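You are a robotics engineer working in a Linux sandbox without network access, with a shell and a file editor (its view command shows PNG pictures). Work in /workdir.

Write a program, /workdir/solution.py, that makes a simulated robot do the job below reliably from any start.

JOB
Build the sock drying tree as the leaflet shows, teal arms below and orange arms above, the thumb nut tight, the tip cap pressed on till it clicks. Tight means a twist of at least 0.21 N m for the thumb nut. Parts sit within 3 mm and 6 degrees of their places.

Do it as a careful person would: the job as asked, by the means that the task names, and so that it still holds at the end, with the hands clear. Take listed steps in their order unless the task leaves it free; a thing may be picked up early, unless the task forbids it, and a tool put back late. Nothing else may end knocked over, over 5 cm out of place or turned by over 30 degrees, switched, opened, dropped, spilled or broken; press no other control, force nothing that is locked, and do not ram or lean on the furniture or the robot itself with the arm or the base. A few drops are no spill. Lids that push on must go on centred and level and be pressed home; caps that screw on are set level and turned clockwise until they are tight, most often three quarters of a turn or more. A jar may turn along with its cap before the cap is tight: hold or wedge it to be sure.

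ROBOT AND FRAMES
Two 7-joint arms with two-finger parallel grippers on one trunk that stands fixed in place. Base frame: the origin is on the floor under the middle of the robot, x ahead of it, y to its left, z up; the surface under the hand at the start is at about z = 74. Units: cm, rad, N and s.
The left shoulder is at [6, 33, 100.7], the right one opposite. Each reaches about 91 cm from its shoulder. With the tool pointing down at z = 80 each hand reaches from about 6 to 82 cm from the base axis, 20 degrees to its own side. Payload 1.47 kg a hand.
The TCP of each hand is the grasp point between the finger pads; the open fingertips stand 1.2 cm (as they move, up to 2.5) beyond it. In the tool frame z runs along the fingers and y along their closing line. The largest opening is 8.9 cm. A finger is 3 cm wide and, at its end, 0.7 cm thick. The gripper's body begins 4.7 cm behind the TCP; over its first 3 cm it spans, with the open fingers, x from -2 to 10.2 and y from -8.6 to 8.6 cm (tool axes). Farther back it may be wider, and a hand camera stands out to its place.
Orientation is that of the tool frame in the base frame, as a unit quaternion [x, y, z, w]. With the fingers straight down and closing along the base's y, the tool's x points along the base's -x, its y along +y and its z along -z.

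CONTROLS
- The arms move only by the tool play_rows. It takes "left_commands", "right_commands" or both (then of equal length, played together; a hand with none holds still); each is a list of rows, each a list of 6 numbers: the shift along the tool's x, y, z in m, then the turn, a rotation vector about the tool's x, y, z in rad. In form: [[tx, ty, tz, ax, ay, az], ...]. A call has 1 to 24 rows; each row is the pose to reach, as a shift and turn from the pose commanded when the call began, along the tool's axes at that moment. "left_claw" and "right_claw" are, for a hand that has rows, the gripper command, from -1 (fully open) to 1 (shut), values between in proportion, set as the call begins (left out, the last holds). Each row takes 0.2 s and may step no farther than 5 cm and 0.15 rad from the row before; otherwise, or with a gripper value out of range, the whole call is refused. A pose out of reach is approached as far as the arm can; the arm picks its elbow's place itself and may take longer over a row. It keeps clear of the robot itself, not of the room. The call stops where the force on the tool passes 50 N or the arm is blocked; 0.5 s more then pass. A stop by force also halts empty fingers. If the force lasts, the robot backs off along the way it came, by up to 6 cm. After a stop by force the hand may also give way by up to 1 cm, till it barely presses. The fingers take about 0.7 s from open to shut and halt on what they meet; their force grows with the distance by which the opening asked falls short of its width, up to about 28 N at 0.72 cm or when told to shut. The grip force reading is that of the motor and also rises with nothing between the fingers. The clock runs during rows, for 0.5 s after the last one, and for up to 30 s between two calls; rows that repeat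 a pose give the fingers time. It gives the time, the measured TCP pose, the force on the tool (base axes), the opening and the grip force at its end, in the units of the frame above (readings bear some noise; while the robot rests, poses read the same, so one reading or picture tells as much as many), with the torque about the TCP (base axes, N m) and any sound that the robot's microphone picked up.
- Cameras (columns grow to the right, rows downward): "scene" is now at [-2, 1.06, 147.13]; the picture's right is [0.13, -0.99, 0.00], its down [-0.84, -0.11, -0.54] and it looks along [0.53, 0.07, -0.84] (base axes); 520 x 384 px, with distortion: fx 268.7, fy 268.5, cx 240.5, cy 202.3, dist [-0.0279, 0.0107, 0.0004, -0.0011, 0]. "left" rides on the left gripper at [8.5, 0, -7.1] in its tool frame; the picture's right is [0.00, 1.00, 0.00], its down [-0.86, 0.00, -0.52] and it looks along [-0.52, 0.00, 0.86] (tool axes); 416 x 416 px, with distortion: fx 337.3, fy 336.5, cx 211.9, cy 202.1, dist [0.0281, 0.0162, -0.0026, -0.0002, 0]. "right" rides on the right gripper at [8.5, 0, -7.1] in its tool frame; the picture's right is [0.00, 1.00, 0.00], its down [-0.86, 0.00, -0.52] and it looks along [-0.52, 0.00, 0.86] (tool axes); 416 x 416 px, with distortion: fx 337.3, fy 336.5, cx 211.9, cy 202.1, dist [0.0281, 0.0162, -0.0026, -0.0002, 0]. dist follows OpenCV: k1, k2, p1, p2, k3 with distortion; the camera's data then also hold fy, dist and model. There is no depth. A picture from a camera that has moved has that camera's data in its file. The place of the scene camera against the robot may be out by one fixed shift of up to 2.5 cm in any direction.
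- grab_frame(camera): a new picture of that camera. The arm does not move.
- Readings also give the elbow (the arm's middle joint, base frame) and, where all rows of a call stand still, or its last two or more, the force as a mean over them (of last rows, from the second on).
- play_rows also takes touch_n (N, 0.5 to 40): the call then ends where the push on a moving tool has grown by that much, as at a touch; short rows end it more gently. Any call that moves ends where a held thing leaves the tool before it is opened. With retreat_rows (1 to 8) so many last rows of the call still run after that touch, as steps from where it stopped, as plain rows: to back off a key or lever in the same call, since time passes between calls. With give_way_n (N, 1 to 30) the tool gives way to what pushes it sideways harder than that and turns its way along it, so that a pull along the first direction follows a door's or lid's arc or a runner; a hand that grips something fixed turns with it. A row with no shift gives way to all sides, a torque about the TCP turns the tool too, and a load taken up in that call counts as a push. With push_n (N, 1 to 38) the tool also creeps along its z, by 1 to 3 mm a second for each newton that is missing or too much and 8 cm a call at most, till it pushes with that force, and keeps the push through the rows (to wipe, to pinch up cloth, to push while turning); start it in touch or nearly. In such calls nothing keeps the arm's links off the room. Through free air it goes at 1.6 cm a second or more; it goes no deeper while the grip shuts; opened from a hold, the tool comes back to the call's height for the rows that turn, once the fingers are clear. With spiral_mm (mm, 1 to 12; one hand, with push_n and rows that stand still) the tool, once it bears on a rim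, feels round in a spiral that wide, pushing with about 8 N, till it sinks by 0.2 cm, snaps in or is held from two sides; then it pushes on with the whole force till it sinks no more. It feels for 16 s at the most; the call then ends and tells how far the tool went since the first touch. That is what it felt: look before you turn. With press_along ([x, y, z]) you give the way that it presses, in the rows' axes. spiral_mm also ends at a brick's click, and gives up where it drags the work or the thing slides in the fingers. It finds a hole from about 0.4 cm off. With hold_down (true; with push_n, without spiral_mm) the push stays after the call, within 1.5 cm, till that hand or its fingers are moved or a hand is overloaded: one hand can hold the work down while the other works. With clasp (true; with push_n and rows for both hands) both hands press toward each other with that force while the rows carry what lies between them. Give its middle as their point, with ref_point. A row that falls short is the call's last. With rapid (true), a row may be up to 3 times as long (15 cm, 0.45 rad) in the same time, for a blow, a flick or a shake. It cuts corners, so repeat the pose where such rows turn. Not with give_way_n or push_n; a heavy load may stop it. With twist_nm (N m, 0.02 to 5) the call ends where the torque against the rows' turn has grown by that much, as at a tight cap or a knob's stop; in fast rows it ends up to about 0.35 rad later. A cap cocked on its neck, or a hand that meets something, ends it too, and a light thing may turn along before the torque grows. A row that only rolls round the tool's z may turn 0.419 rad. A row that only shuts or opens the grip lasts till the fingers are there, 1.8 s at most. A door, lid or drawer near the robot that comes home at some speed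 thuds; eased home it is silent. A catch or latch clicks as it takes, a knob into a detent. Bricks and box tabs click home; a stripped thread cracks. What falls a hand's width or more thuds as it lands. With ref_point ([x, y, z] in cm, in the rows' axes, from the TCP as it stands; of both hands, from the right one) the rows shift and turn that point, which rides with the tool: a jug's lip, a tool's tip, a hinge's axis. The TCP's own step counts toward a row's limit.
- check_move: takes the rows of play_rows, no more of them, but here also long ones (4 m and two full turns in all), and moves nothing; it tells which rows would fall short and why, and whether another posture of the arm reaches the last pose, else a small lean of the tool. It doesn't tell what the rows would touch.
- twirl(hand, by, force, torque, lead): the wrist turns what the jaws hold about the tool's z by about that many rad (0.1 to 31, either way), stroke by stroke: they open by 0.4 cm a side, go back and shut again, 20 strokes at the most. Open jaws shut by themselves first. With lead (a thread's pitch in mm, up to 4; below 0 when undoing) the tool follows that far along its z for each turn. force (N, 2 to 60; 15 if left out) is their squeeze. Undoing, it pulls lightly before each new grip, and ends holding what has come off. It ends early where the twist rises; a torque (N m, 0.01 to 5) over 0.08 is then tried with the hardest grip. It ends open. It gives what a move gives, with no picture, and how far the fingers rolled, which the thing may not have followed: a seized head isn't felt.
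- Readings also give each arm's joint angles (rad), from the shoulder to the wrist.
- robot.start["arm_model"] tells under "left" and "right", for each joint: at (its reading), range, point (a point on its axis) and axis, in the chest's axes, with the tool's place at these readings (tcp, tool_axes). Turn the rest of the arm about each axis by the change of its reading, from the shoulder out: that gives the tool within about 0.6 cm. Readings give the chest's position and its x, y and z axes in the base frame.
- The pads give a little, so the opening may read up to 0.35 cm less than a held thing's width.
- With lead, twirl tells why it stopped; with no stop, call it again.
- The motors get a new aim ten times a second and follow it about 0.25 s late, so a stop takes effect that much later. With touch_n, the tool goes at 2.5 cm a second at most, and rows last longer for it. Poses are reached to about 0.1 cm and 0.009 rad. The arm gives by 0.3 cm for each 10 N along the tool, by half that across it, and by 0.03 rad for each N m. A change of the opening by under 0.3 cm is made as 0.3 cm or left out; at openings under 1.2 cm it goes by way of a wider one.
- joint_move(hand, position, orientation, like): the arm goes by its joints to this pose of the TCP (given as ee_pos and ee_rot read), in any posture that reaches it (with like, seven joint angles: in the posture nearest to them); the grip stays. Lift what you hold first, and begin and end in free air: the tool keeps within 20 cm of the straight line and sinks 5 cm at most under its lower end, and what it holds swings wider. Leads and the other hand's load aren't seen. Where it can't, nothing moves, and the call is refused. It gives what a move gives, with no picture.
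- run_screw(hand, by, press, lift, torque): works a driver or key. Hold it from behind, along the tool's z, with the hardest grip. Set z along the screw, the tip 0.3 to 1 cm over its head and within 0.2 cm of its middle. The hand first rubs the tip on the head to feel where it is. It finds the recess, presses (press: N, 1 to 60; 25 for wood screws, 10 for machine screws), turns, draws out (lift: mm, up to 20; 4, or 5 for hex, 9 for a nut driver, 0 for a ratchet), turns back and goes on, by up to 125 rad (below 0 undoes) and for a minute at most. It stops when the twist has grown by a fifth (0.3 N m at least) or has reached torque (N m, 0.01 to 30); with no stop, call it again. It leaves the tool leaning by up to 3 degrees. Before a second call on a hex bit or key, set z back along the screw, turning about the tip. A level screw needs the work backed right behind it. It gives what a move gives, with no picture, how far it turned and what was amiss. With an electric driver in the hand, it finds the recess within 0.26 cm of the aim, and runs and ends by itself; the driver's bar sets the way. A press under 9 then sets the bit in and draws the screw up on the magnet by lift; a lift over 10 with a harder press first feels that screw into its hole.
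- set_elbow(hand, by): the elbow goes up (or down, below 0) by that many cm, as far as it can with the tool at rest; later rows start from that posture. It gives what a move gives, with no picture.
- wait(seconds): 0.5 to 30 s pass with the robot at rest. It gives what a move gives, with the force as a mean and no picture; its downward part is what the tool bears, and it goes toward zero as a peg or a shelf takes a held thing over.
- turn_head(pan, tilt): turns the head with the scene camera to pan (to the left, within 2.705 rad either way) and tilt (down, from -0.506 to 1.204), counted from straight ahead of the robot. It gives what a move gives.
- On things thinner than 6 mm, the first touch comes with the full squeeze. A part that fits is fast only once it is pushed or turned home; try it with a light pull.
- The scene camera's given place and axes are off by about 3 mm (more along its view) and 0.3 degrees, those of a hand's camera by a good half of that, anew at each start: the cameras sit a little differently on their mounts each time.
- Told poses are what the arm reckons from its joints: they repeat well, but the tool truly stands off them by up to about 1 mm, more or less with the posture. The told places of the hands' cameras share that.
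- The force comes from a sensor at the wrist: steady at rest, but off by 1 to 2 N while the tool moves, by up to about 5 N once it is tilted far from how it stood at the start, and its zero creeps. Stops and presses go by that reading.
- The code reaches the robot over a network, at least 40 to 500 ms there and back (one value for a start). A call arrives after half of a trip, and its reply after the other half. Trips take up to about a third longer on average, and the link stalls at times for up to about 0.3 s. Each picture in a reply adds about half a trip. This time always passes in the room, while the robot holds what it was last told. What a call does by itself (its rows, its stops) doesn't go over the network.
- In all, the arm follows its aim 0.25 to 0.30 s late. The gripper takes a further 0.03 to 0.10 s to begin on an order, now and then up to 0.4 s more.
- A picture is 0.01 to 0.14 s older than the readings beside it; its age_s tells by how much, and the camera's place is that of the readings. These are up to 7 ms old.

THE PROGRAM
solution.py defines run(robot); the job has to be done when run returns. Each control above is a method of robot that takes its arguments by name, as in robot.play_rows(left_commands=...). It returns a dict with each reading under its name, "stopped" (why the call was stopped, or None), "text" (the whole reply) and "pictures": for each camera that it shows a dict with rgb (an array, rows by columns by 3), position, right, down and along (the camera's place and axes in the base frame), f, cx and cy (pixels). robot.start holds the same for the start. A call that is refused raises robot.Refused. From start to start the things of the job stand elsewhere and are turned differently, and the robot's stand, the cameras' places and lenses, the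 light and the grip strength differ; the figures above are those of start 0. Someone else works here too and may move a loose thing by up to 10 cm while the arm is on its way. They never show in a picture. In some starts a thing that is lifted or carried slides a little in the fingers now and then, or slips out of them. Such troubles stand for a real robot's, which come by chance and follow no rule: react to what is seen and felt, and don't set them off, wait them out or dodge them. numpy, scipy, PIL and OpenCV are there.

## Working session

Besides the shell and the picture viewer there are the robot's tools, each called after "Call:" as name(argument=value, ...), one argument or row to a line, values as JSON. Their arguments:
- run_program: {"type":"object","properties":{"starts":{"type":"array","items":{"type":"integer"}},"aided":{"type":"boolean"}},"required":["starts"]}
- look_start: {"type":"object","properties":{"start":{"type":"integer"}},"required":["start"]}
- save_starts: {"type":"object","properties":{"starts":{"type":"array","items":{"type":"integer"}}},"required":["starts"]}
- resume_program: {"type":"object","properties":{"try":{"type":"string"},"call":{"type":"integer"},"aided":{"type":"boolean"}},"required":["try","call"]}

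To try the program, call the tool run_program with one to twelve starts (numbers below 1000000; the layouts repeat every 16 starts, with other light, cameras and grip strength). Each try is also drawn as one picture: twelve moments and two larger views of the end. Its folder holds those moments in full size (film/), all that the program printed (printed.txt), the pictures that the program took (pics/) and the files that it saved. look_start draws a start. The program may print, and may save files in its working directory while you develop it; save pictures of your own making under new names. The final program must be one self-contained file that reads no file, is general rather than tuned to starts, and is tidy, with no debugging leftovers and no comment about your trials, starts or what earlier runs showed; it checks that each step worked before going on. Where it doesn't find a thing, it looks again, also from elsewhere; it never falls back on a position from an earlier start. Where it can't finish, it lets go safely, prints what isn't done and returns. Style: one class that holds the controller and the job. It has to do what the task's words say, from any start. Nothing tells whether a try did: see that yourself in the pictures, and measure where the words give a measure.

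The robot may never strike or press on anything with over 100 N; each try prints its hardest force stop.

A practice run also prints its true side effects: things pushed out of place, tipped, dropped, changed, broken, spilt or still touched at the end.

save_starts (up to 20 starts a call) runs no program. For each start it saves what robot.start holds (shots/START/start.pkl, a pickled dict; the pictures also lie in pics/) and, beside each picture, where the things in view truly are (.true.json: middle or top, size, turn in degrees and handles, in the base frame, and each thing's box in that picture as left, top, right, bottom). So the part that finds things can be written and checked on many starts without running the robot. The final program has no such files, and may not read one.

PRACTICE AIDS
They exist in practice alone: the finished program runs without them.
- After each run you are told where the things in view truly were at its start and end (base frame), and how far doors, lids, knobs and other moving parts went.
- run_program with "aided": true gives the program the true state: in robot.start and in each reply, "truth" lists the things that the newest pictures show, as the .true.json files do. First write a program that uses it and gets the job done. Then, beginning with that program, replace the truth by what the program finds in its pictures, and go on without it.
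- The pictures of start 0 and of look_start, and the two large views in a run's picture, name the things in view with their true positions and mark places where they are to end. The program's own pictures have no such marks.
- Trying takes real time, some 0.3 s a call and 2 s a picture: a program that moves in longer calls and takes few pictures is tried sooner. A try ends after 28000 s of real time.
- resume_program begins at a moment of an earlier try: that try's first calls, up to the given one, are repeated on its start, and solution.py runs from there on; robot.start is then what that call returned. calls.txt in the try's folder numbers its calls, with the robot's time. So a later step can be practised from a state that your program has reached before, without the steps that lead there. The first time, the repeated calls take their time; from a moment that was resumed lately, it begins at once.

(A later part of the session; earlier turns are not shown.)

```bash
cd /workdir; for s in 216 125 119 198; do echo "=== $s"; grep -n "twists" runs/053_start$s/log.txt | cut -c1-200; awk '/XX built/{f=1} f' runs/053_start$s/log.txt | grep -v "^ [0-9]*/[0-9]" | cut -c1-260; done
```

```text
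=== 216
284: 2081/238 twists twists=[0 0.21 0.23 0.26] zero=0.01 force=[-1 1 0]
XX built arms -1.0 -1.2 [39.6   3.27] nut 92.0
XX Q before arms -0.8 -0.8 [39.62  3.3 ] nut 121.0
   [ 0.8 -2.5 -3.2] [-0.2 -2.  -0. ] [0.   0.23 0.25 0.24 0.25 0.27] [-3.1 -3.  -3.1 -3.1 -3.1 -3.1]
XX Q after arms -1.5 -2.0 [39.6   3.27] nut 88.0
XX P before arms -1.2 -1.5 [39.62  3.3 ] nut 121.0
   [ 0.8 -3.4 -4.7] [-0.  -1.3  0.3] [0.   0.26] [-3.  -2.7]
XX P after arms -1.2 -2.5 [39.65  3.27] nut 93.0
XX A before arms -1.2 -1.8 [39.62  3.3 ] nut 141.0
   [ 0.2 -2.3  0.1] [ 0.1 -1.9  0.2] [0.   0.22 0.22 0.21 0.22 0.2  0.22 0.25 0.26] [-0.   0.5  0.3  0.2  0.2  0.4  0.4  0.3  0.6]
XX A after arms -1.5 -3.5 [39.65  3.27] nut 97.0
XX Q before arms -0.2 -0.5 [39.6   3.27] nut 145.0
   [ 0.8 -2.9 -3.5] [-0.2 -1.6 -0.4] [0.   0.2  0.14 0.19 0.17 0.15 0.21 0.26] [-3.2 -2.8 -2.9 -3.4 -3.2 -2.6 -3.2 -3.2]
XX Q after arms -2.2 -6.5 [39.62  3.27] nut 94.0
XX P before arms -0.2 2.8 [39.6   3.27] nut 140.0
   [  1.8  -5.6 -13.1] [ 0.4 -1.7 -0.1] [0.   0.09 0.14 0.1  0.13 0.13 0.15 0.16 0.17 0.19 0.18 0.18 0.19 0.2  0.21 0.2 ] [-7.2 -7.4 -7.3 -7.2 -7.3 -7.  -6.9 -7.1 -7.1 -7.1 -7.1 -7.2 -6.7 -7.2 -6.8 -6.8]
XX P after arms -3.0 -5.2 [39.6   3.25] nut 111.0
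XX A before arms -1.5 4.2 [39.62  3.25] nut 159.0
   [  1.4  -7.1 -10.4] [-0.8 -2.2  0.1] [0.   0.06 0.06 0.08 0.1  0.08 0.17 0.17 0.16 0.19 0.2  0.21 0.21 0.23 0.22 0.24] [-2.6 -3.  -3.4 -2.5 -2.8 -3.2 -3.1 -3.  -3.1 -2.9 -2.9 -3.4 -3.5 -3.6 -2.1 -2. ]
XX A after arms -2.2 -6.2 [39.7   3.25] nut 105.0
XX B before arms -2.0 -5.2 [39.7   3.25] nut 152.0
   [ 0.4 -1.7  0.5] [-0.9 -1.5  0.4] [0.   0.22 0.21 0.19 0.23 0.17 0.22 0.28] [0.2 0.7 0.6 0.6 0.4 0.5 0.4 0.3]
XX B after arms -2.2 -7.2 [39.7   3.25] nut 93.0
=== 125
211: 1808/326 twists twists=[0 0.22 0.25 0.26] zero=0.03 force=[0.1 -0.6 -0.1]
XX built arms 0.0 -0.2 [39.77 -6.8 ] nut -166.0
XX Q before arms 0.0 0.0 [39.77 -6.75] nut -120.0
   [-0.7 -1.6 -3.6] [-0.7  0.  -0.1] [0.   0.23 0.26] [-3.5 -3.8 -4.1]
XX Q after arms 0.0 -0.5 [39.77 -6.8 ] nut -167.0
XX P before arms 0.0 0.0 [39.77 -6.75] nut -119.0
   [-0.6 -1.5 -6.2] [ 0.1  0.5 -0.3] [0.  0.3] [-3.5 -3.1]
XX P after arms -0.8 -5.5 [39.77 -6.78] nut -176.0
XX A before arms 0.2 4.5 [39.8  -6.78] nut -128.0
   [-0.6 -0.5 -2.3] [-0.2  1.  -0.6] [0.   0.15 0.15 0.16 0.15 0.16 0.19 0.21 0.22 0.25 0.25 0.25 0.26] [-2.  -2.1 -2.5 -2.4 -2.5 -2.5 -2.5 -2.5 -2.2 -2.3 -2.2 -2.2 -2.4]
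XX A after arms 0.0 -4.5 [39.8  -6.78] nut -172.0
XX Q before arms 0.0 4.5 [39.83 -6.75] nut -122.0
   [-0.4 -1.  -3.2] [-0.2  0.1 -0.5] [0.   0.21 0.21 0.23 0.24 0.26] [-3.7 -3.8 -3.6 -3.6 -3.7 -3.4]
XX Q after arms 0.0 -5.5 [39.83 -6.75] nut -168.0
XX P before arms 0.0 4.5 [39.85 -6.72] nut -120.0
   [ -0.6  -6.9 -15.5] [-0.8 -0.3 -0.4] [0.   0.05 0.13 0.2  0.14 0.16 0.18 0.18 0.09 0.09 0.09 0.1  0.19 0.2  0.25 0.32] [-5.1 -7.1 -5.3 -5.6 -5.5 -5.4 -5.4 -5.8 -5.8 -5.4 -5.6 -5.7 -5.4 -5.8 -5.8 -5.7]
XX P after arms 0.0 -5.8 [39.88 -6.72] nut -175.0
XX A before arms 0.0 4.5 [39.9  -6.72] nut -126.0
   [  1.2  -7.5 -11.9] [-0.8 -1.  -0.9] [0.   0.06 0.03 0.05 0.06 0.05 0.16 0.15 0.23 0.16 0.18 0.22 0.18 0.2  0.19 0.19] [-3.4 -4.  -4.  -4.2 -4.4 -3.7 -4.2 -4.  -3.7 -3.7 -3.4 -3.2 -3.7 -3.3 -3.5 -3.6]
XX A after arms -0.5 -5.8 [39.9 -6.7] nut -167.0
XX B before arms 0.0 -4.5 [39.9 -6.7] nut -118.0
   [-0.  -2.  -1.1] [-0.2  0.1  0.1] [0.   0.11 0.14 0.16 0.2  0.2  0.21 0.21 0.23 0.3 ] [ 0.4  0.2  0.5  0.4  0.2  0.2 -0.4 -0.2  0.   0.2]
XX B after arms -1.0 -6.2 [39.9 -6.7] nut 174.0
=== 119
229: 1605/206 twists twists=[0 0.27] zero=0.02 force=[-0.7 0.4 -1.8]
XX built arms 0.5 -0.2 [44.72  8.22] nut -19.0
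XX Q before arms 1.0 0.0 [44.7   8.22] nut 26.0
   [ 0.4 -1.4 -3.2] [ 0.3 -0.3 -0.8] [0.   0.19 0.21 0.24 0.25 0.23 0.25 0.28] [-4.9 -4.9 -4.6 -4.6 -4.9 -4.3 -4.7 -5. ]
XX Q after arms 0.2 -1.2 [44.7   8.22] nut -22.0
XX P before arms 0.5 -1.0 [44.7   8.25] nut 27.0
   [-0.1 -1.5 -3.8] [ 0.2 -0.4 -1.2] [0.   0.2  0.23 0.21 0.27] [-3.9 -3.5 -3.6 -3.9 -3.6]
XX P after arms 0.2 -2.0 [44.7   8.22] nut -18.0
XX A before arms 0.2 -1.0 [44.73  8.28] nut 29.0
   [-0.1 -1.3 -0.7] [-0.1 -0.1 -0.5] [0.   0.25 0.24 0.21 0.25 0.29] [-0.6 -0.9 -0.7 -0.2 -0.3  0.1]
XX A after arms 0.0 -1.5 [44.7   8.22] nut -23.0
XX Q before arms 0.0 -1.2 [44.73  8.28] nut 26.0
   [-0.  -1.4 -3.4] [ 0.1 -0.3 -1.4] [0.   0.19 0.22 0.22 0.23 0.25 0.25 0.28] [-3.8 -3.4 -3.7 -3.4 -3.7 -3.6 -3.5 -3.3]
XX Q after arms 0.0 -2.2 [44.7  8.3] nut -23.0
XX P before arms 0.2 -1.5 [44.73  8.3 ] nut 26.0
   [ 0.5 -0.9 -5.6] [-0.2  0.2 -1.3] [0.   0.19 0.19 0.2  0.18 0.21 0.2  0.24 0.24 0.24 0.25 0.25 0.28] [-3.3 -3.5 -3.7 -3.8 -2.9 -3.2 -3.4 -3.5 -3.5 -3.2 -3.1 -3.3 -3.5]
XX P after arms -0.2 -3.2 [44.72  8.33] nut -23.0
XX A before arms 0.0 -1.8 [44.75  8.33] nut 26.0
   [ 0.3  0.7 -0.4] [ 0.9  0.1 -0. ] [0.   0.2  0.21 0.21 0.24 0.23 0.25 0.26] [-0.5 -0.5 -0.2 -0.3 -0.8 -0.6 -0.4 -0.2]
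XX A after arms 0.0 -2.5 [44.72  8.3 ] nut -22.0
XX B before arms 0.0 -1.8 [44.75  8.33] nut 27.0
   [ 0.1  0.2 -0.7] [ 0.  -0.2 -0.5] [0.   0.2  0.21 0.24 0.22 0.25 0.25 0.25 0.27] [-0.5 -0.1 -0.5 -0.5 -0.5 -0.7 -0.3 -0.2 -0.2]
XX B after arms -0.2 -2.8 [44.72  8.3 ] nut -23.0
=== 198
205: 1754/222 twists twists=[0 0.21 0.21 0.27] zero=0.01 force=[0.4 0.4 1.2]
XX built arms 0.0 0.0 [39.82  3.25] nut 7.0
XX Q before arms 0.0 0.0 [39.85  3.25] nut 29.0
   [-0.1 -0.9 -4.4] [ 0.5  0.3 -1.6] [0.   0.21 0.23 0.26] [-4.6 -4.5 -4.5 -4.7]
XX Q after arms 0.0 0.0 [39.82  3.25] nut 9.0
XX P before arms 0.0 0.0 [39.82  3.28] nut 57.0
   [ 0.1 -0.3 -4.4] [ 0.4 -0.1 -1.4] [0.   0.2  0.24 0.26] [-4.6 -4.5 -4.5 -4.8]
XX P after arms 0.0 0.0 [39.82  3.25] nut 10.0
XX A before arms 0.0 0.0 [39.85  3.28] nut 57.0
   [ 0.3 -0.5 -1.1] [ 0.9 -0.4 -1. ] [0.   0.2  0.24 0.25 0.25 0.26] [-1.1 -0.9 -0.9 -1.  -1.2 -1.3]
XX A after arms 0.0 0.0 [39.88  3.25] nut 7.0
XX Q before arms 0.0 0.0 [39.88  3.28] nut 55.0
   [-0.  -0.5 -4.3] [ 0.9  0.6 -1.5] [0.   0.16 0.15 0.15 0.13 0.1  0.09 0.06 0.01 0.08 0.24 0.22 0.23 0.25 0.26] [-4.4 -4.4 -4.5 -4.1 -4.  -4.6 -4.4 -4.1 -3.8 -3.9 -4.1 -3.8 -3.8 -3.7 -3.9]
XX Q after arms -0.2 -0.8 [39.88  3.25] nut 8.0
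XX P before arms 0.0 0.0 [39.88  3.28] nut 55.0
   [ 0.1 -0.1 -4.3] [ 0.9  0.1 -2. ] [0.   0.21 0.23 0.26] [-5.1 -5.1 -4.8 -4.6]
XX P after arms -0.2 -0.8 [39.88  3.25] nut 9.0
XX A before arms 0.0 0.0 [39.88  3.28] nut 57.0
   [-0.2  1.5 -1.5] [ 0.1 -0.5 -1.4] [0.   0.2  0.25 0.25 0.3 ] [-1.2 -1.  -1.1 -1.5 -1.5]
XX A after arms 0.0 -0.8 [39.88  3.25] nut 7.0
XX B before arms 0.0 -0.5 [39.88  3.28] nut 55.0
   [ 0.1 -0.3 -1.5] [ 0.8  0.2 -1.3] [0.   0.2  0.19 0.19 0.17 0.15 0.11 0.1  0.07 0.01 0.14 0.22 0.23 0.27] [-1.4 -1.3 -1.3 -1.  -1.  -1.2 -1.  -0.9 -1.3 -1.4 -1.3 -0.9 -1.2 -1. ]
XX B after arms -0.5 -0.8 [39.88  3.25] nut 10.0
```

```bash
cd /workdir && python3 mk.py && cp solution.py final_054.py && rm -rf src_bak13 && cp -r src src_bak13 && grep -n "truth\|open(\|pickle\|print(" solution.py; tail -15 solution.py
```

```text
2097 lines, longest 163
2088:        print("Not done: " + ", ".join(undone) if undone else "The tree is built.")
2096:        print(f"Stopped: {trouble}")
        undone = STEPS[len(self.fitted()):]
        if self.twist_borne < TIGHT:
            undone.append("tightening the thumb nut")
        if "tip cap" not in undone and not self.clicks:
            undone.append("clicking the tip cap home")
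        print("Not done: " + ", ".join(undone) if undone else "The tree is built.")


def run(robot):
    tree = SockTree(robot)
    try:
        tree.build()
    except Exception as trouble:
        print(f"Stopped: {trouble}")
    tree.finish()
```

Call:
run_program(
  starts=[120,121,122,123,128,129,130,131,132,133,134,135],
)

```text
start 120: the program ran to its end; ended at 1582 s after 838 calls; force stops 0; side effects: none; picture: runs/054_start120/film.png
truly, at the start (base frame, cm): long spacer middle [56.0, 19.1, 77.7], turned 140.0 degrees; teal hub middle [49.3, 36.7, 76.0], turned -90.0 degrees; teal clip arm middle [55.8, 30.2, 75.7], turned -102.0 degrees; teal clip arm middle [31.8, 28.3, 77.5], turned 90.0 degrees; teal clip arm middle [37.5, 47.1, 74.5], turned -169.0 degrees; teal clip arm middle [53.6, 45.0, 75.7], turned -162.0 degrees; lock disc middle [49.3, 27.7, 76.3], turned -90.0 degrees; short spacer middle [57.1, -6.4, 75.4], turned 97.0 degrees; orange hub middle [56.2, -33.4, 75.5], turned 119.0 degrees; orange clip arm middle [27.1, -21.4, 77.5], turned 89.0 degrees; orange clip arm middle [31.8, -20.3, 77.5], turned -90.0 degrees; orange clip arm middle [38.7, -33.3, 76.9], turned 157.0 degrees; orange clip arm middle [35.2, -21.8, 77.5], turned 77.0 degrees; lock disc middle [49.3, -21.3, 76.3], turned -90.0 degrees; thumb nut middle [30.3, 18.6, 75.9], turned -17.0 degrees; yellow tip cap middle [24.2, -11.8, 76.2], turned -123.0 degrees
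truly, at the end (base frame, cm): long spacer middle [39.8, 3.3, 81.9], turned -169.0 degrees; teal hub middle [39.8, 3.2, 86.5], turned 0.0 degrees; teal clip arm middle [39.8, -4.9, 86.4], turned -90.0 degrees; teal clip arm middle [39.9, 11.3, 86.4], turned 90.0 degrees; teal clip arm middle [47.9, 3.2, 86.4], turned 0.0 degrees; teal clip arm middle [31.8, 3.2, 86.4], turned 180.0 degrees; lock disc middle [39.8, 3.3, 88.5], turned -107.0 degrees; short spacer middle [39.8, 3.3, 91.3], turned 7.0 degrees; orange hub middle [39.8, 3.2, 94.6], turned -179.0 degrees; orange clip arm middle [35.1, 7.8, 94.5], turned 136.0 degrees; orange clip arm middle [35.3, -1.5, 94.5], turned -134.0 degrees; orange clip arm middle [44.4, 8.0, 94.5], turned 46.0 degrees; orange clip arm middle [44.5, -1.4, 94.5], turned -44.0 degrees; lock disc middle [39.9, 3.2, 96.6], turned -38.0 degrees; thumb nut middle [39.8, 3.2, 97.6], turned -84.0 degrees; yellow tip cap middle [39.8, 3.2, 99.7], turned -106.0 degrees
The tree is built.

start 121: the program ran to its end; ended at 1470 s after 751 calls; force stops 0; side effects: none; picture: runs/054_start121/film.png
truly, at the start (base frame, cm): long spacer middle [67.3, -9.2, 77.7], turned 179.0 degrees; teal hub middle [59.5, 40.4, 76.0], turned -5.0 degrees; teal clip arm middle [37.8, 28.3, 77.5], turned 111.0 degrees; teal clip arm middle [47.6, 41.1, 76.9], turned 148.0 degrees; teal clip arm middle [65.4, 43.8, 75.7], turned 90.0 degrees; teal clip arm middle [50.8, 28.3, 77.5], turned 90.0 degrees; lock disc middle [59.3, 27.7, 76.3], turned -90.0 degrees; short spacer middle [62.9, 11.9, 77.7], turned -99.0 degrees; orange hub middle [61.4, -28.5, 76.0], turned 8.0 degrees; orange clip arm middle [37.3, -20.3, 77.5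], turned -90.0 degrees; orange clip arm middle [41.8, -20.3, 77.5], turned -90.0 degrees; orange clip arm middle [48.6, -28.0, 76.9], turned 170.0 degrees; orange clip arm middle [60.9, -39.7, 75.7], turned 5.0 degrees; lock disc middle [59.3, -21.3, 76.3], turned -90.0 degrees; thumb nut middle [35.6, -1.1, 75.9], turned 120.0 degrees; yellow tip cap middle [40.7, -11.1, 76.2], turned -76.0 degrees
truly, at the end (base frame, cm): long spacer middle [49.8, 3.3, 81.9], turned -21.0 degrees; teal hub middle [49.8, 3.3, 86.5], turned 0.0 degrees; teal clip arm middle [49.7, -4.8, 86.4], turned -90.0 degrees; teal clip arm middle [49.8, 11.3, 86.5], turned 90.0 degrees; teal clip arm middle [41.7, 3.3, 86.4], turned -180.0 degrees; teal clip arm middle [57.8, 3.2, 86.4], turned -1.0 degrees; lock disc middle [49.8, 3.4, 96.6], turned -101.0 degrees; short spacer middle [49.8, 3.2, 91.3], turned 125.0 degrees; orange hub middle [49.7, 3.2, 94.6], turned 180.0 degrees; orange clip arm middle [54.3, -1.5, 94.5], turned -46.0 degrees; orange clip arm middle [45.0, -1.3, 94.5], turned -136.0 degrees; orange clip arm middle [45.3, 8.0, 94.5], turned 132.0 degrees; orange clip arm middle [54.4, 7.8, 94.5], turned 44.0 degrees; lock disc middle [49.8, 3.2, 88.5], turned 58.0 degrees; thumb nut middle [49.8, 3.2, 97.6], turned -165.0 degrees; yellow tip cap middle [49.8, 3.2, 99.7], turned -10.0 degrees
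The tree is built.

start 122: the program ran to its end; ended at 1605 s after 844 calls; force stops 0; side effects: none; picture: runs/054_start122/film.png
truly, at the start (base frame, cm): long spacer middle [55.4, 20.9, 77.7], turned 79.0 degrees; teal hub middle [38.8, 41.3, 76.0], turned 80.0 degrees; teal clip arm middle [27.3, 28.3, 77.5], turned 90.0 degrees; teal clip arm middle [31.8, 28.3, 77.5], turned 90.0 degrees; teal clip arm middle [52.2, 39.3, 76.9], turned 99.0 degrees; teal clip arm middle [40.8, 28.3, 77.5], turned 90.0 degrees; lock disc middle [49.3, 27.7, 76.3], turned -90.0 degrees; short spacer middle [57.0, -2.0, 75.4], turned 88.0 degrees; orange hub middle [45.0, -37.5, 75.6], turned 171.0 degrees; orange clip arm middle [36.5, -19.8, 77.5], turned -96.0 degrees; orange clip arm middle [56.5, -28.8, 75.7], turned -106.0 degrees; orange clip arm middle [36.0, -35.3, 76.8], turned -130.0 degrees; orange clip arm middle [27.3, -21.2, 77.5], turned 93.0 degrees; lock disc middle [49.3, -21.3, 76.3], turned -90.0 degrees; thumb nut middle [23.0, 0.0, 75.4], turned 146.0 degrees; yellow tip cap middle [28.4, 10.5, 76.2], turned -122.0 degrees
truly, at the end (base frame, cm): long spacer middle [39.8, 3.2, 81.9], turned 176.0 degrees; teal hub middle [39.8, 3.2, 86.5], turned -90.0 degrees; teal clip arm middle [31.7, 3.3, 86.4], turned 180.0 degrees; teal clip arm middle [39.8, 11.2, 86.4], turned 90.0 degrees; teal clip arm middle [39.7, -4.9, 86.5], turned -90.0 degrees; lock disc middle [39.8, 3.1, 96.6], turned 159.0 degrees; short spacer middle [39.8, 3.2, 91.3], turned -106.0 degrees; orange hub middle [39.8, 3.2, 94.6], turned 0.0 degrees; orange clip arm middle [44.4, 7.8, 94.5], turned 45.0 degrees; orange clip arm middle [35.1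, -1.5, 94.5], turned -135.0 degrees; orange clip arm middle [44.3, -1.6, 94.5], turned -47.0 degrees; orange clip arm middle [35.0, 7.8, 94.5], turned 136.0 degrees; lock disc middle [39.8, 3.1, 88.5], turned -77.0 degrees; thumb nut middle [39.8, 3.2, 97.6], turned -17.0 degrees; yellow tip cap middle [39.8, 3.2, 99.7], turned 139.0 degrees
The tree is built.

start 123: the program ran to its end; ended at 1487 s after 763 calls; force stops 0; side effects: none; picture: runs/054_start123/film.png
truly, at the start (base frame, cm): long spacer middle [62.2, 20.0, 78.9], turned -2.0 degrees; teal hub middle [64.7, 44.2, 75.7], turned 24.0 degrees; teal clip arm middle [37.3, 33.3, 77.5], turned 90.0 degrees; teal clip arm middle [59.1, 51.1, 75.7], turned -10.0 degrees; teal clip arm middle [43.1, 46.1, 76.9], turned -161.0 degrees; teal clip arm middle [50.8, 33.3, 77.5], turned 90.0 degrees; lock disc middle [59.3, 32.7, 76.3], turned -90.0 degrees; short spacer middle [67.1, -5.3, 75.4], turned -90.0 degrees; orange hub middle [64.2, -26.4, 75.9], turned 12.0 degrees; orange clip arm middle [57.1, -33.2, 75.7], turned 164.0 degrees; orange clip arm middle [41.8, -15.4, 77.5], turned -90.0 degrees; orange clip arm middle [46.3, -15.4, 77.5], turned -90.0 degrees; orange clip arm middle [45.5, -23.4, 76.9], turned 14.0 degrees; lock disc middle [59.3, -16.3, 76.3], turned -90.0 degrees; thumb nut middle [37.5, -5.8, 75.9], turned 1.0 degrees; yellow tip cap middle [35.3, 9.6, 76.2], turned 80.0 degrees
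truly, at the end (base frame, cm): long spacer middle [49.8, 8.2, 81.9], turned 114.0 degrees; teal hub middle [49.8, 8.2, 86.5], turned 0.0 degrees; teal clip arm middle [49.8, 16.3, 86.4], turned 89.0 degrees; teal clip arm middle [49.7, 0.1, 86.4], turned -91.0 degrees; teal clip arm middle [41.7, 8.3, 86.4], turned 179.0 degrees; teal clip arm middle [57.8, 8.2, 86.4], turned 0.0 degrees; lock disc middle [49.8, 8.3, 88.5], turned 14.0 degrees; short spacer middle [49.7, 8.3, 91.3], turned 179.0 degrees; orange hub middle [49.8, 8.2, 94.6], turned 91.0 degrees; orange clip arm middle [45.1, 12.9, 94.5], turned 135.0 degrees; orange clip arm middle [54.5, 3.6, 94.5], turned -45.0 degrees; orange clip arm middle [45.2, 3.6, 94.5], turned -135.0 degrees; orange clip arm middle [54.5, 12.9, 94.5], turned 45.0 degrees; lock disc middle [49.9, 8.3, 96.6], turned -115.0 degrees; thumb nut middle [49.8, 8.2, 97.6], turned -159.0 degrees; yellow tip cap middle [49.8, 8.2, 99.7], turned -13.0 degrees
The tree is built.

start 128: the program ran to its end; ended at 1424 s after 772 calls; force stops 0; side effects: none; picture: runs/054_start128/film.png
truly, at the start (base frame, cm): long spacer middle [50.8, 15.0, 78.9], turned -136.0 degrees; teal hub middle [53.6, 40.8, 76.0], turned 71.0 degrees; teal clip arm middle [31.3, 30.1, 77.3], turned -108.0 degrees; teal clip arm middle [36.8, 28.3, 77.5], turned 90.0 degrees; teal clip arm middle [43.7, 43.5, 76.6], turned 117.0 degrees; teal clip arm middle [45.8, 28.3, 77.5], turned 90.0 degrees; lock disc middle [54.3, 27.7, 76.3], turned -90.0 degrees; short spacer middle [57.1, 2.9, 77.7], turned -9.0 degrees; orange hub middle [57.5, -37.7, 75.5], turned 155.0 degrees; orange clip arm middle [32.3, -20.3, 77.5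], turned -90.0 degrees; orange clip arm middle [36.5, -16.7, 77.4], turned -75.0 degrees; orange clip arm middle [38.8, -32.5, 76.9], turned -148.0 degrees; orange clip arm middle [43.0, -23.4, 77.2], turned -113.0 degrees; lock disc middle [54.3, -21.3, 76.3], turned -90.0 degrees; thumb nut middle [32.1, 17.7, 75.9], turned 95.0 degrees; yellow tip cap middle [32.2, 8.2, 76.2], turned 22.0 degrees
truly, at the end (base frame, cm): long spacer middle [44.8, 3.3, 81.9], turned -11.0 degrees; teal hub middle [44.8, 3.3, 86.5], turned -180.0 degrees; teal clip arm middle [36.7, 3.3, 86.4], turned -180.0 degrees; teal clip arm middle [44.7, 11.3, 86.4], turned 90.0 degrees; teal clip arm middle [44.7, -4.8, 86.4], turned -90.0 degrees; teal clip arm middle [52.8, 3.3, 86.4], turned 0.0 degrees; lock disc middle [44.8, 3.3, 88.5], turned 0.0 degrees; short spacer middle [44.8, 3.2, 91.3], turned -116.0 degrees; orange hub middle [44.8, 3.2, 94.6], turned -90.0 degrees; orange clip arm middle [49.4, -1.4, 94.5], turned -46.0 degrees; orange clip arm middle [40.2, 7.9, 94.5], turned 135.0 degrees; orange clip arm middle [49.4, 7.9, 94.5], turned 46.0 degrees; orange clip arm middle [40.2, -1.4, 94.5], turned -135.0 degrees; lock disc middle [44.8, 3.2, 96.6], turned -25.0 degrees; thumb nut middle [44.8, 3.3, 97.6], turned 28.0 degrees; yellow tip cap middle [44.8, 3.3, 99.7], turned -24.0 degrees
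The tree is built.

start 129: the program ran to its end; ended at 1465 s after 741 calls; force stops 0; side effects: none; picture: runs/054_start129/film.png
truly, at the start (base frame, cm): long spacer middle [57.7, 17.5, 75.4], turned 91.0 degrees; teal hub middle [53.4, 49.2, 75.5], turned 172.0 degrees; teal clip arm middle [27.3, 33.3, 77.5], turned 90.0 degrees; teal clip arm middle [31.8, 33.3, 77.5], turned 90.0 degrees; teal clip arm middle [36.3, 33.3, 77.5], turned 90.0 degrees; teal clip arm middle [44.3, 37.7, 76.9], turned 91.0 degrees; lock disc middle [49.3, 32.7, 76.3], turned -90.0 degrees; short spacer middle [46.0, -5.6, 77.7], turned 6.0 degrees; orange hub middle [30.7, -25.8, 76.0], turned -24.0 degrees; orange clip arm middle [27.3, -15.3, 77.5], turned -90.0 degrees; orange clip arm middle [38.5, -16.1, 76.9], turned -26.0 degrees; orange clip arm middle [48.8, -34.4, 75.7], turned 59.0 degrees; orange clip arm middle [48.3, -24.4, 76.9], turned 137.0 degrees; lock disc middle [49.3, -16.3, 76.3], turned -90.0 degrees; thumb nut middle [30.9, -6.3, 75.9], turned 50.0 degrees; yellow tip cap middle [40.0, -8.3, 76.2], turned 135.0 degrees
truly, at the end (base frame, cm): long spacer middle [39.8, 8.3, 81.9], turned 105.0 degrees; teal hub middle [39.8, 8.2, 86.5], turned -90.0 degrees; teal clip arm middle [31.7, 8.2, 86.4], turned -180.0 degrees; teal clip arm middle [39.8, 16.3, 86.4], turned 90.0 degrees; teal clip arm middle [47.9, 8.2, 86.4], turned 0.0 degrees; teal clip arm middle [39.8, 0.1, 86.4], turned -90.0 degrees; lock disc middle [39.7, 8.2, 88.5], turned 15.0 degrees; short spacer middle [39.8, 8.2, 91.3], turned -100.0 degrees; orange hub middle [39.8, 8.3, 94.6], turned 91.0 degrees; orange clip arm middle [44.5, 3.7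, 94.5], turned -44.0 degrees; orange clip arm middle [35.2, 3.6, 94.5], turned -134.0 degrees; orange clip arm middle [44.4, 13.0, 94.5], turned 45.0 degrees; orange clip arm middle [35.1, 12.9, 94.5], turned 135.0 degrees; lock disc middle [39.8, 8.3, 96.6], turned -25.0 degrees; thumb nut middle [39.8, 8.2, 97.6], turned 138.0 degrees; yellow tip cap middle [39.8, 8.2, 99.7], turned -30.0 degrees
The tree is built.

start 130: the program ran to its end; ended at 1489 s after 812 calls; force stops 0; side effects: none; picture: runs/054_start130/film.png
truly, at the start (base frame, cm): long spacer middle [56.6, 21.6, 78.9], turned 131.0 degrees; teal hub middle [55.2, 46.3, 76.0], turned 123.0 degrees; teal clip arm middle [37.3, 33.3, 77.5], turned 90.0 degrees; teal clip arm middle [41.8, 33.3, 77.5], turned 90.0 degrees; teal clip arm middle [46.3, 33.3, 77.5], turned 90.0 degrees; teal clip arm middle [42.5, 45.6, 76.9], turned -139.0 degrees; lock disc middle [59.3, 32.7, 76.3], turned -90.0 degrees; short spacer middle [60.7, -4.8, 77.7], turned -117.0 degrees; orange hub middle [51.3, -27.2, 76.0], turned 87.0 degrees; orange clip arm middle [37.3, -15.4, 77.5], turned -90.0 degrees; orange clip arm middle [49.3, -14.1, 77.4], turned -94.0 degrees; orange clip arm middle [61.5, -34.1, 75.7], turned -6.0 degrees; orange clip arm middle [35.2, -24.3, 76.8], turned 161.0 degrees; lock disc middle [59.3, -16.3, 76.3], turned -90.0 degrees; thumb nut middle [37.9, 4.8, 75.9], turned -145.0 degrees; yellow tip cap middle [48.6, -6.7, 76.2], turned -168.0 degrees
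truly, at the end (base frame, cm): long spacer middle [49.9, 8.3, 81.9], turned -101.0 degrees; teal hub middle [49.8, 8.2, 86.5], turned 180.0 degrees; teal clip arm middle [49.7, 0.2, 86.4], turned -91.0 degrees; teal clip arm middle [49.9, 16.3, 86.4], turned 89.0 degrees; teal clip arm middle [57.9, 8.1, 86.4], turned -1.0 degrees; teal clip arm middle [41.7, 8.3, 86.5], turned 180.0 degrees; lock disc middle [49.8, 8.3, 96.6], turned -100.0 degrees; short spacer middle [49.9, 8.2, 91.3], turned 27.0 degrees; orange hub middle [49.8, 8.2, 94.6], turned -91.0 degrees; orange clip arm middle [45.1, 3.7, 94.5], turned -136.0 degrees; orange clip arm middle [54.4, 3.4, 94.5], turned -46.0 degrees; orange clip arm middle [45.4, 13.0, 94.5], turned 133.0 degrees; orange clip arm middle [54.6, 12.7, 94.5], turned 44.0 degrees; lock disc middle [49.8, 8.2, 88.5], turned 71.0 degrees; thumb nut middle [49.9, 8.2, 97.6], turned 94.0 degrees; yellow tip cap middle [49.9, 8.2, 99.7], turned 132.0 degrees
The tree is built.

start 131: the program ran to its end; ended at 1818 s after 918 calls; force stops 0; side effects: none; picture: runs/054_start131/film.png
truly, at the start (base frame, cm): long spacer middle [61.1, 5.4, 77.7], turned -167.0 degrees; teal hub middle [35.3, 45.1, 76.0], turned 27.0 degrees; teal clip arm middle [32.3, 33.3, 77.5], turned 90.0 degrees; teal clip arm middle [36.8, 33.3, 77.5], turned 90.0 degrees; teal clip arm middle [51.5, 48.0, 76.6], turned 107.0 degrees; teal clip arm middle [45.8, 33.3, 77.5], turned 90.0 degrees; lock disc middle [54.3, 32.7, 76.3], turned -90.0 degrees; short spacer middle [51.8, -7.3, 77.7], turned 126.0 degrees; orange hub middle [54.0, -29.1, 76.0], turned -111.0 degrees; orange clip arm middle [34.9, -26.2,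 76.9], turned 41.0 degrees; orange clip arm middle [34.1, -18.6, 76.9], turned -177.0 degrees; orange clip arm middle [47.0, -22.3, 76.9], turned 0.0 degrees; orange clip arm middle [45.8, -15.4, 77.5], turned -90.0 degrees; lock disc middle [54.3, -16.3, 76.3], turned -90.0 degrees; thumb nut middle [42.8, -3.3, 75.9], turned 170.0 degrees; yellow tip cap middle [30.9, 13.0, 76.2], turned 49.0 degrees
truly, at the end (base frame, cm): long spacer middle [44.9, 8.2, 81.9], turned -37.0 degrees; teal hub middle [44.8, 8.2, 86.5], turned 1.0 degrees; teal clip arm middle [36.7, 8.1, 86.4], turned -179.0 degrees; teal clip arm middle [44.8, 16.3, 86.4], turned 89.0 degrees; teal clip arm middle [44.9, 0.1, 86.4], turned -89.0 degrees; teal clip arm middle [52.9, 8.2, 86.4], turned -1.0 degrees; lock disc middle [44.8, 8.2, 88.5], turned 13.0 degrees; short spacer middle [44.7, 8.2, 91.3], turned -130.0 degrees; orange hub middle [44.8, 8.2, 94.6], turned 88.0 degrees; orange clip arm middle [40.1, 3.7, 94.5], turned -136.0 degrees; orange clip arm middle [49.3, 3.4, 94.5], turned -47.0 degrees; orange clip arm middle [40.1, 12.8, 94.5], turned 137.0 degrees; orange clip arm middle [49.6, 12.7, 94.5], turned 44.0 degrees; lock disc middle [44.8, 8.3, 96.6], turned -26.0 degrees; thumb nut middle [44.8, 8.2, 97.6], turned 106.0 degrees; yellow tip cap middle [44.8, 8.2, 99.7], turned 108.0 degrees
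The tree is built.

start 132: the program ran to its end; ended at 1406 s after 745 calls; force stops 0; side effects: none; picture: runs/054_start132/film.png
truly, at the start (base frame, cm): long spacer middle [66.2, -7.1, 77.7], turned -31.0 degrees; teal hub middle [47.1, 37.5, 75.9], turned -82.0 degrees; teal clip arm middle [37.3, 23.3, 77.5], turned 90.0 degrees; teal clip arm middle [41.8, 23.3, 77.5], turned 90.0 degrees; teal clip arm middle [46.3, 23.3, 77.5], turned 90.0 degrees; teal clip arm middle [50.8, 23.3, 77.5], turned 90.0 degrees; lock disc middle [59.3, 22.7, 76.3], turned -90.0 degrees; short spacer middle [66.9, 0.4, 76.5], turned -127.0 degrees; orange hub middle [55.8, -36.2, 76.0], turned -149.0 degrees; orange clip arm middle [37.3, -25.3, 77.5], turned -90.0 degrees; orange clip arm middle [41.8, -25.3, 77.5], turned -90.0 degrees; orange clip arm middle [46.3, -25.3, 77.5], turned -90.0 degrees; orange clip arm middle [50.8, -25.3, 77.5], turned -90.0 degrees; lock disc middle [59.3, -26.3, 76.3], turned -90.0 degrees; thumb nut middle [35.2, -3.5, 75.9], turned -6.0 degrees; yellow tip cap middle [35.0, 5.0, 76.2], turned 171.0 degrees
truly, at the end (base frame, cm): long spacer middle [49.8, -1.7, 81.9], turned 106.0 degrees; teal hub middle [49.8, -1.8, 86.5], turned 0.0 degrees; teal clip arm middle [41.7, -1.8, 86.4], turned -180.0 degrees; teal clip arm middle [49.8, 6.3, 86.4], turned 90.0 degrees; teal clip arm middle [49.8, -9.8, 86.4], turned -90.0 degrees; teal clip arm middle [57.9, -1.7, 86.4], turned 0.0 degrees; lock disc middle [49.8, -1.8, 96.6], turned -176.0 degrees; short spacer middle [49.8, -1.8, 91.3], turned 83.0 degrees; orange hub middle [49.8, -1.8, 94.6], turned 0.0 degrees; orange clip arm middle [45.2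, 2.9, 94.5], turned 133.0 degrees; orange clip arm middle [54.4, -6.5, 94.5], turned -45.0 degrees; orange clip arm middle [45.1, -6.4, 94.5], turned -136.0 degrees; orange clip arm middle [54.4, 2.8, 94.5], turned 45.0 degrees; lock disc middle [49.8, -1.9, 88.5], turned 59.0 degrees; thumb nut middle [49.8, -1.8, 97.6], turned 45.0 degrees; yellow tip cap middle [49.8, -1.8, 99.7], turned -91.0 degrees
The tree is built.

start 133: the program ran to its end; ended at 1618 s after 834 calls; force stops 0; side effects: none; picture: runs/054_start133/film.png
truly, at the start (base frame, cm): long spacer middle [62.4, 14.0, 78.9], turned -177.0 degrees; teal hub middle [60.6, 36.2, 76.0], turned 23.0 degrees; teal clip arm middle [37.3, 23.3, 77.5], turned 90.0 degrees; teal clip arm middle [47.8, 39.0, 76.6], turned 72.0 degrees; teal clip arm middle [46.3, 23.3, 77.5], turned 90.0 degrees; teal clip arm middle [50.8, 23.3, 77.5], turned 90.0 degrees; lock disc middle [59.3, 22.7, 76.3], turned -90.0 degrees; short spacer middle [68.7, 4.9, 75.4], turned 96.0 degrees; orange hub middle [60.5, -43.5, 75.4], turned 175.0 degrees; orange clip arm middle [37.3, -25.3, 77.5], turned -90.0 degrees; orange clip arm middle [46.7, -36.2, 76.9], turned -87.0 degrees; orange clip arm middle [46.7, -21.2, 77.2], turned -74.0 degrees; orange clip arm middle [52.0, -31.2, 77.4], turned -75.0 degrees; lock disc middle [59.3, -26.3, 76.3], turned -90.0 degrees; thumb nut middle [35.5, 7.3, 75.9], turned 17.0 degrees; yellow tip cap middle [37.3, -6.6, 76.2], turned 69.0 degrees
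truly, at the end (base frame, cm): long spacer middle [49.9, -1.8, 81.9], turned -76.0 degrees; teal hub middle [49.8, -1.8, 86.5], turned 90.0 degrees; teal clip arm middle [49.8, 6.3, 86.4], turned 90.0 degrees; teal clip arm middle [41.7, -1.8, 86.4], turned -180.0 degrees; teal clip arm middle [49.8, -9.9, 86.4], turned -90.0 degrees; teal clip arm middle [57.9, -1.9, 86.4], turned 0.0 degrees; lock disc middle [49.8, -1.8, 96.6], turned -175.0 degrees; short spacer middle [49.7, -1.8, 91.3], turned -50.0 degrees; orange hub middle [49.8, -1.8, 94.6], turned -89.0 degrees; orange clip arm middle [45.2, 2.9, 94.5], turned 134.0 degrees; orange clip arm middle [54.5, -6.5, 94.5], turned -45.0 degrees; orange clip arm middle [45.2, -6.4, 94.5], turned -136.0 degrees; orange clip arm middle [54.4, 2.8, 94.5], turned 45.0 degrees; lock disc middle [49.8, -1.9, 88.5], turned 59.0 degrees; thumb nut middle [49.8, -1.8, 97.6], turned 7.0 degrees; yellow tip cap middle [49.8, -1.8, 99.7], turned -69.0 degrees
The tree is built.

start 134: the program ran to its end; ended at 1661 s after 832 calls; force stops 0; side effects: none; picture: runs/054_start134/film.png
truly, at the start (base frame, cm): long spacer middle [53.4, 20.9, 78.9], turned 151.0 degrees; teal hub middle [49.6, 40.0, 76.0], turned -93.0 degrees; teal clip arm middle [26.7, 34.0, 77.6], turned -80.0 degrees; teal clip arm middle [37.7, 37.8, 76.9], turned -179.0 degrees; teal clip arm middle [36.3, 28.3, 77.5], turned 90.0 degrees; teal clip arm middle [40.8, 28.3, 77.5], turned 90.0 degrees; lock disc middle [49.3, 27.7, 76.3], turned -90.0 degrees; short spacer middle [58.2, 0.3, 75.4], turned 96.0 degrees; orange hub middle [54.8, -35.6, 75.7], turned -124.0 degrees; orange clip arm middle [27.3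, -20.4, 77.5], turned -90.0 degrees; orange clip arm middle [31.8, -20.4, 77.5], turned -90.0 degrees; orange clip arm middle [27.6, -31.1, 76.9], turned -150.0 degrees; orange clip arm middle [44.6, -18.5, 76.9], turned -90.0 degrees; lock disc middle [49.3, -21.3, 76.3], turned -90.0 degrees; thumb nut middle [26.8, 8.4, 75.9], turned 153.0 degrees; yellow tip cap middle [21.5, 22.2, 75.0], turned -107.0 degrees
truly, at the end (base frame, cm): long spacer middle [39.8, 3.2, 81.9], turned -102.0 degrees; teal hub middle [39.7, 3.2, 86.5], turned 0.0 degrees; teal clip arm middle [31.7, 3.2, 86.4], turned 180.0 degrees; teal clip arm middle [39.7, -4.9, 86.4], turned -90.0 degrees; teal clip arm middle [39.8, 11.2, 86.4], turned 90.0 degrees; teal clip arm middle [47.8, 3.1, 86.4], turned 0.0 degrees; lock disc middle [39.7, 3.2, 88.5], turned -2.0 degrees; short spacer middle [39.7, 3.1, 91.3], turned -167.0 degrees; orange hub middle [39.7, 3.2, 94.6], turned -91.0 degrees; orange clip arm middle [44.4, 7.8, 94.5], turned 44.0 degrees; orange clip arm middle [44.3, -1.5, 94.5], turned -46.0 degrees; orange clip arm middle [35.1, 7.9, 94.5], turned 134.0 degrees; orange clip arm middle [35.0, -1.4, 94.5], turned -136.0 degrees; lock disc middle [39.8, 3.1, 96.6], turned -114.0 degrees; thumb nut middle [39.8, 3.2, 97.6], turned -24.0 degrees; yellow tip cap middle [39.8, 3.2, 99.7], turned 114.0 degrees
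The tree is built.

start 135: the program ran to its end; ended at 1581 s after 820 calls; force stops 0; side effects: none; picture: runs/054_start135/film.png
truly, at the start (base frame, cm): long spacer middle [60.6, 29.0, 77.7], turned -81.0 degrees; teal hub middle [50.5, 49.5, 75.5], turned 93.0 degrees; teal clip arm middle [62.1, 44.0, 75.1], turned 48.0 degrees; teal clip arm middle [36.8, 33.3, 77.5], turned 90.0 degrees; teal clip arm middle [41.3, 33.3, 77.5], turned 90.0 degrees; teal clip arm middle [45.8, 33.3, 77.5], turned 90.0 degrees; lock disc middle [54.3, 32.7, 76.3], turned -90.0 degrees; short spacer middle [58.2, 5.3, 77.7], turned -159.0 degrees; orange hub middle [61.1, -32.6, 74.8], turned -77.0 degrees; orange clip arm middle [36.7, -17.3, 77.5], turned 70.0 degrees; orange clip arm middle [44.4, -28.8, 76.9], turned 74.0 degrees; orange clip arm middle [60.9, -13.4, 75.7], turned -101.0 degrees; orange clip arm middle [57.4, -25.8, 76.9], turned 180.0 degrees; lock disc middle [54.3, -16.3, 76.3], turned -90.0 degrees; thumb nut middle [28.0, 34.0, 75.5], turned 132.0 degrees; yellow tip cap middle [30.3, 8.9, 76.2], turned -51.0 degrees
truly, at the end (base frame, cm): long spacer middle [44.9, 8.2, 81.9], turned 18.0 degrees; teal hub middle [44.8, 8.3, 86.5], turned 180.0 degrees; teal clip arm middle [36.7, 8.3, 86.4], turned -180.0 degrees; teal clip arm middle [44.8, 0.2, 86.4], turned -90.0 degrees; teal clip arm middle [44.8, 16.3, 86.4], turned 90.0 degrees; lock disc middle [44.8, 8.3, 88.5], turned 17.0 degrees; short spacer middle [44.9, 8.2, 91.3], turned 154.0 degrees; orange hub middle [44.8, 8.2, 94.6], turned 90.0 degrees; orange clip arm middle [49.5, 3.6, 94.5], turned -45.0 degrees; orange clip arm middle [49.5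, 12.9, 94.5], turned 45.0 degrees; orange clip arm middle [40.2, 3.5, 94.5], turned -135.0 degrees; orange clip arm middle [40.2, 12.8, 94.5], turned 135.0 degrees; lock disc middle [44.9, 8.2, 96.6], turned -25.0 degrees; thumb nut middle [44.8, 8.2, 97.6], turned -69.0 degrees; yellow tip cap middle [44.8, 8.2, 99.7], turned -20.0 degrees
The tree is built.
```

```bash
cd /workdir; ls runs/054_start122 runs/054_start122/film | head -40; head -5 runs/054_start122/calls.txt | cut -c1-300; tail -45 runs/054_start122/calls.txt | cut -c1-220
```

```text
runs/054_start122:
calls.txt
film
film.png
pics
printed.txt
solution.py

runs/054_start122/film:
00_0s.png
01_31s.png
02_80s.png
03_151s.png
04_218s.png
05_385s.png
06_535s.png
07_818s.png
08_961s.png
09_1130s.png
10_1394s.png
11_1605s.png
1 1.2 s play_rows
2 2.7 s play_rows
3 2.9 s check_move
4 5.6 s play_rows
5 7.2 s joint_move
800 1531.1 s play_rows
801 1532.3 s joint_move
802 1534.0 s play_rows
803 1534.6 s check_move
804 1536.4 s play_rows
805 1538.1 s play_rows
806 1539.8 s play_rows
807 1541.8 s joint_move
808 1542.0 s check_move
809 1546.0 s play_rows
810 1546.1 s grab_frame
811 1549.2 s play_rows
812 1550.9 s play_rows
813 1552.6 s play_rows
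814 1552.9 s check_move
815 1558.2 s play_rows
816 1560.5 s play_rows
817 1560.7 s grab_frame
818 1561.8 s play_rows
819 1564.5 s play_rows
820 1565.3 s play_rows
821 1566.8 s play_rows
822 1567.9 s play_rows
823 1569.6 s play_rows
824 1569.8 s grab_frame
825 1570.3 s check_move
826 1574.6 s play_rows
827 1574.7 s grab_frame
828 1575.0 s check_move
829 1578.5 s play_rows
830 1578.6 s grab_frame
831 1582.9 s play_rows
832 1583.1 s check_move
833 1585.0 s play_rows
834 1586.1 s play_rows
835 1588.2 s play_rows
836 1590.5 s play_rows
837 1592.8 s play_rows
838 1595.1 s play_rows
839 1596.6 s play_rows
840 1598.7 s play_rows
841 1598.8 s grab_frame
842 1599.2 s check_move
843 1603.2 s play_rows
844 1604.8 s joint_move
```

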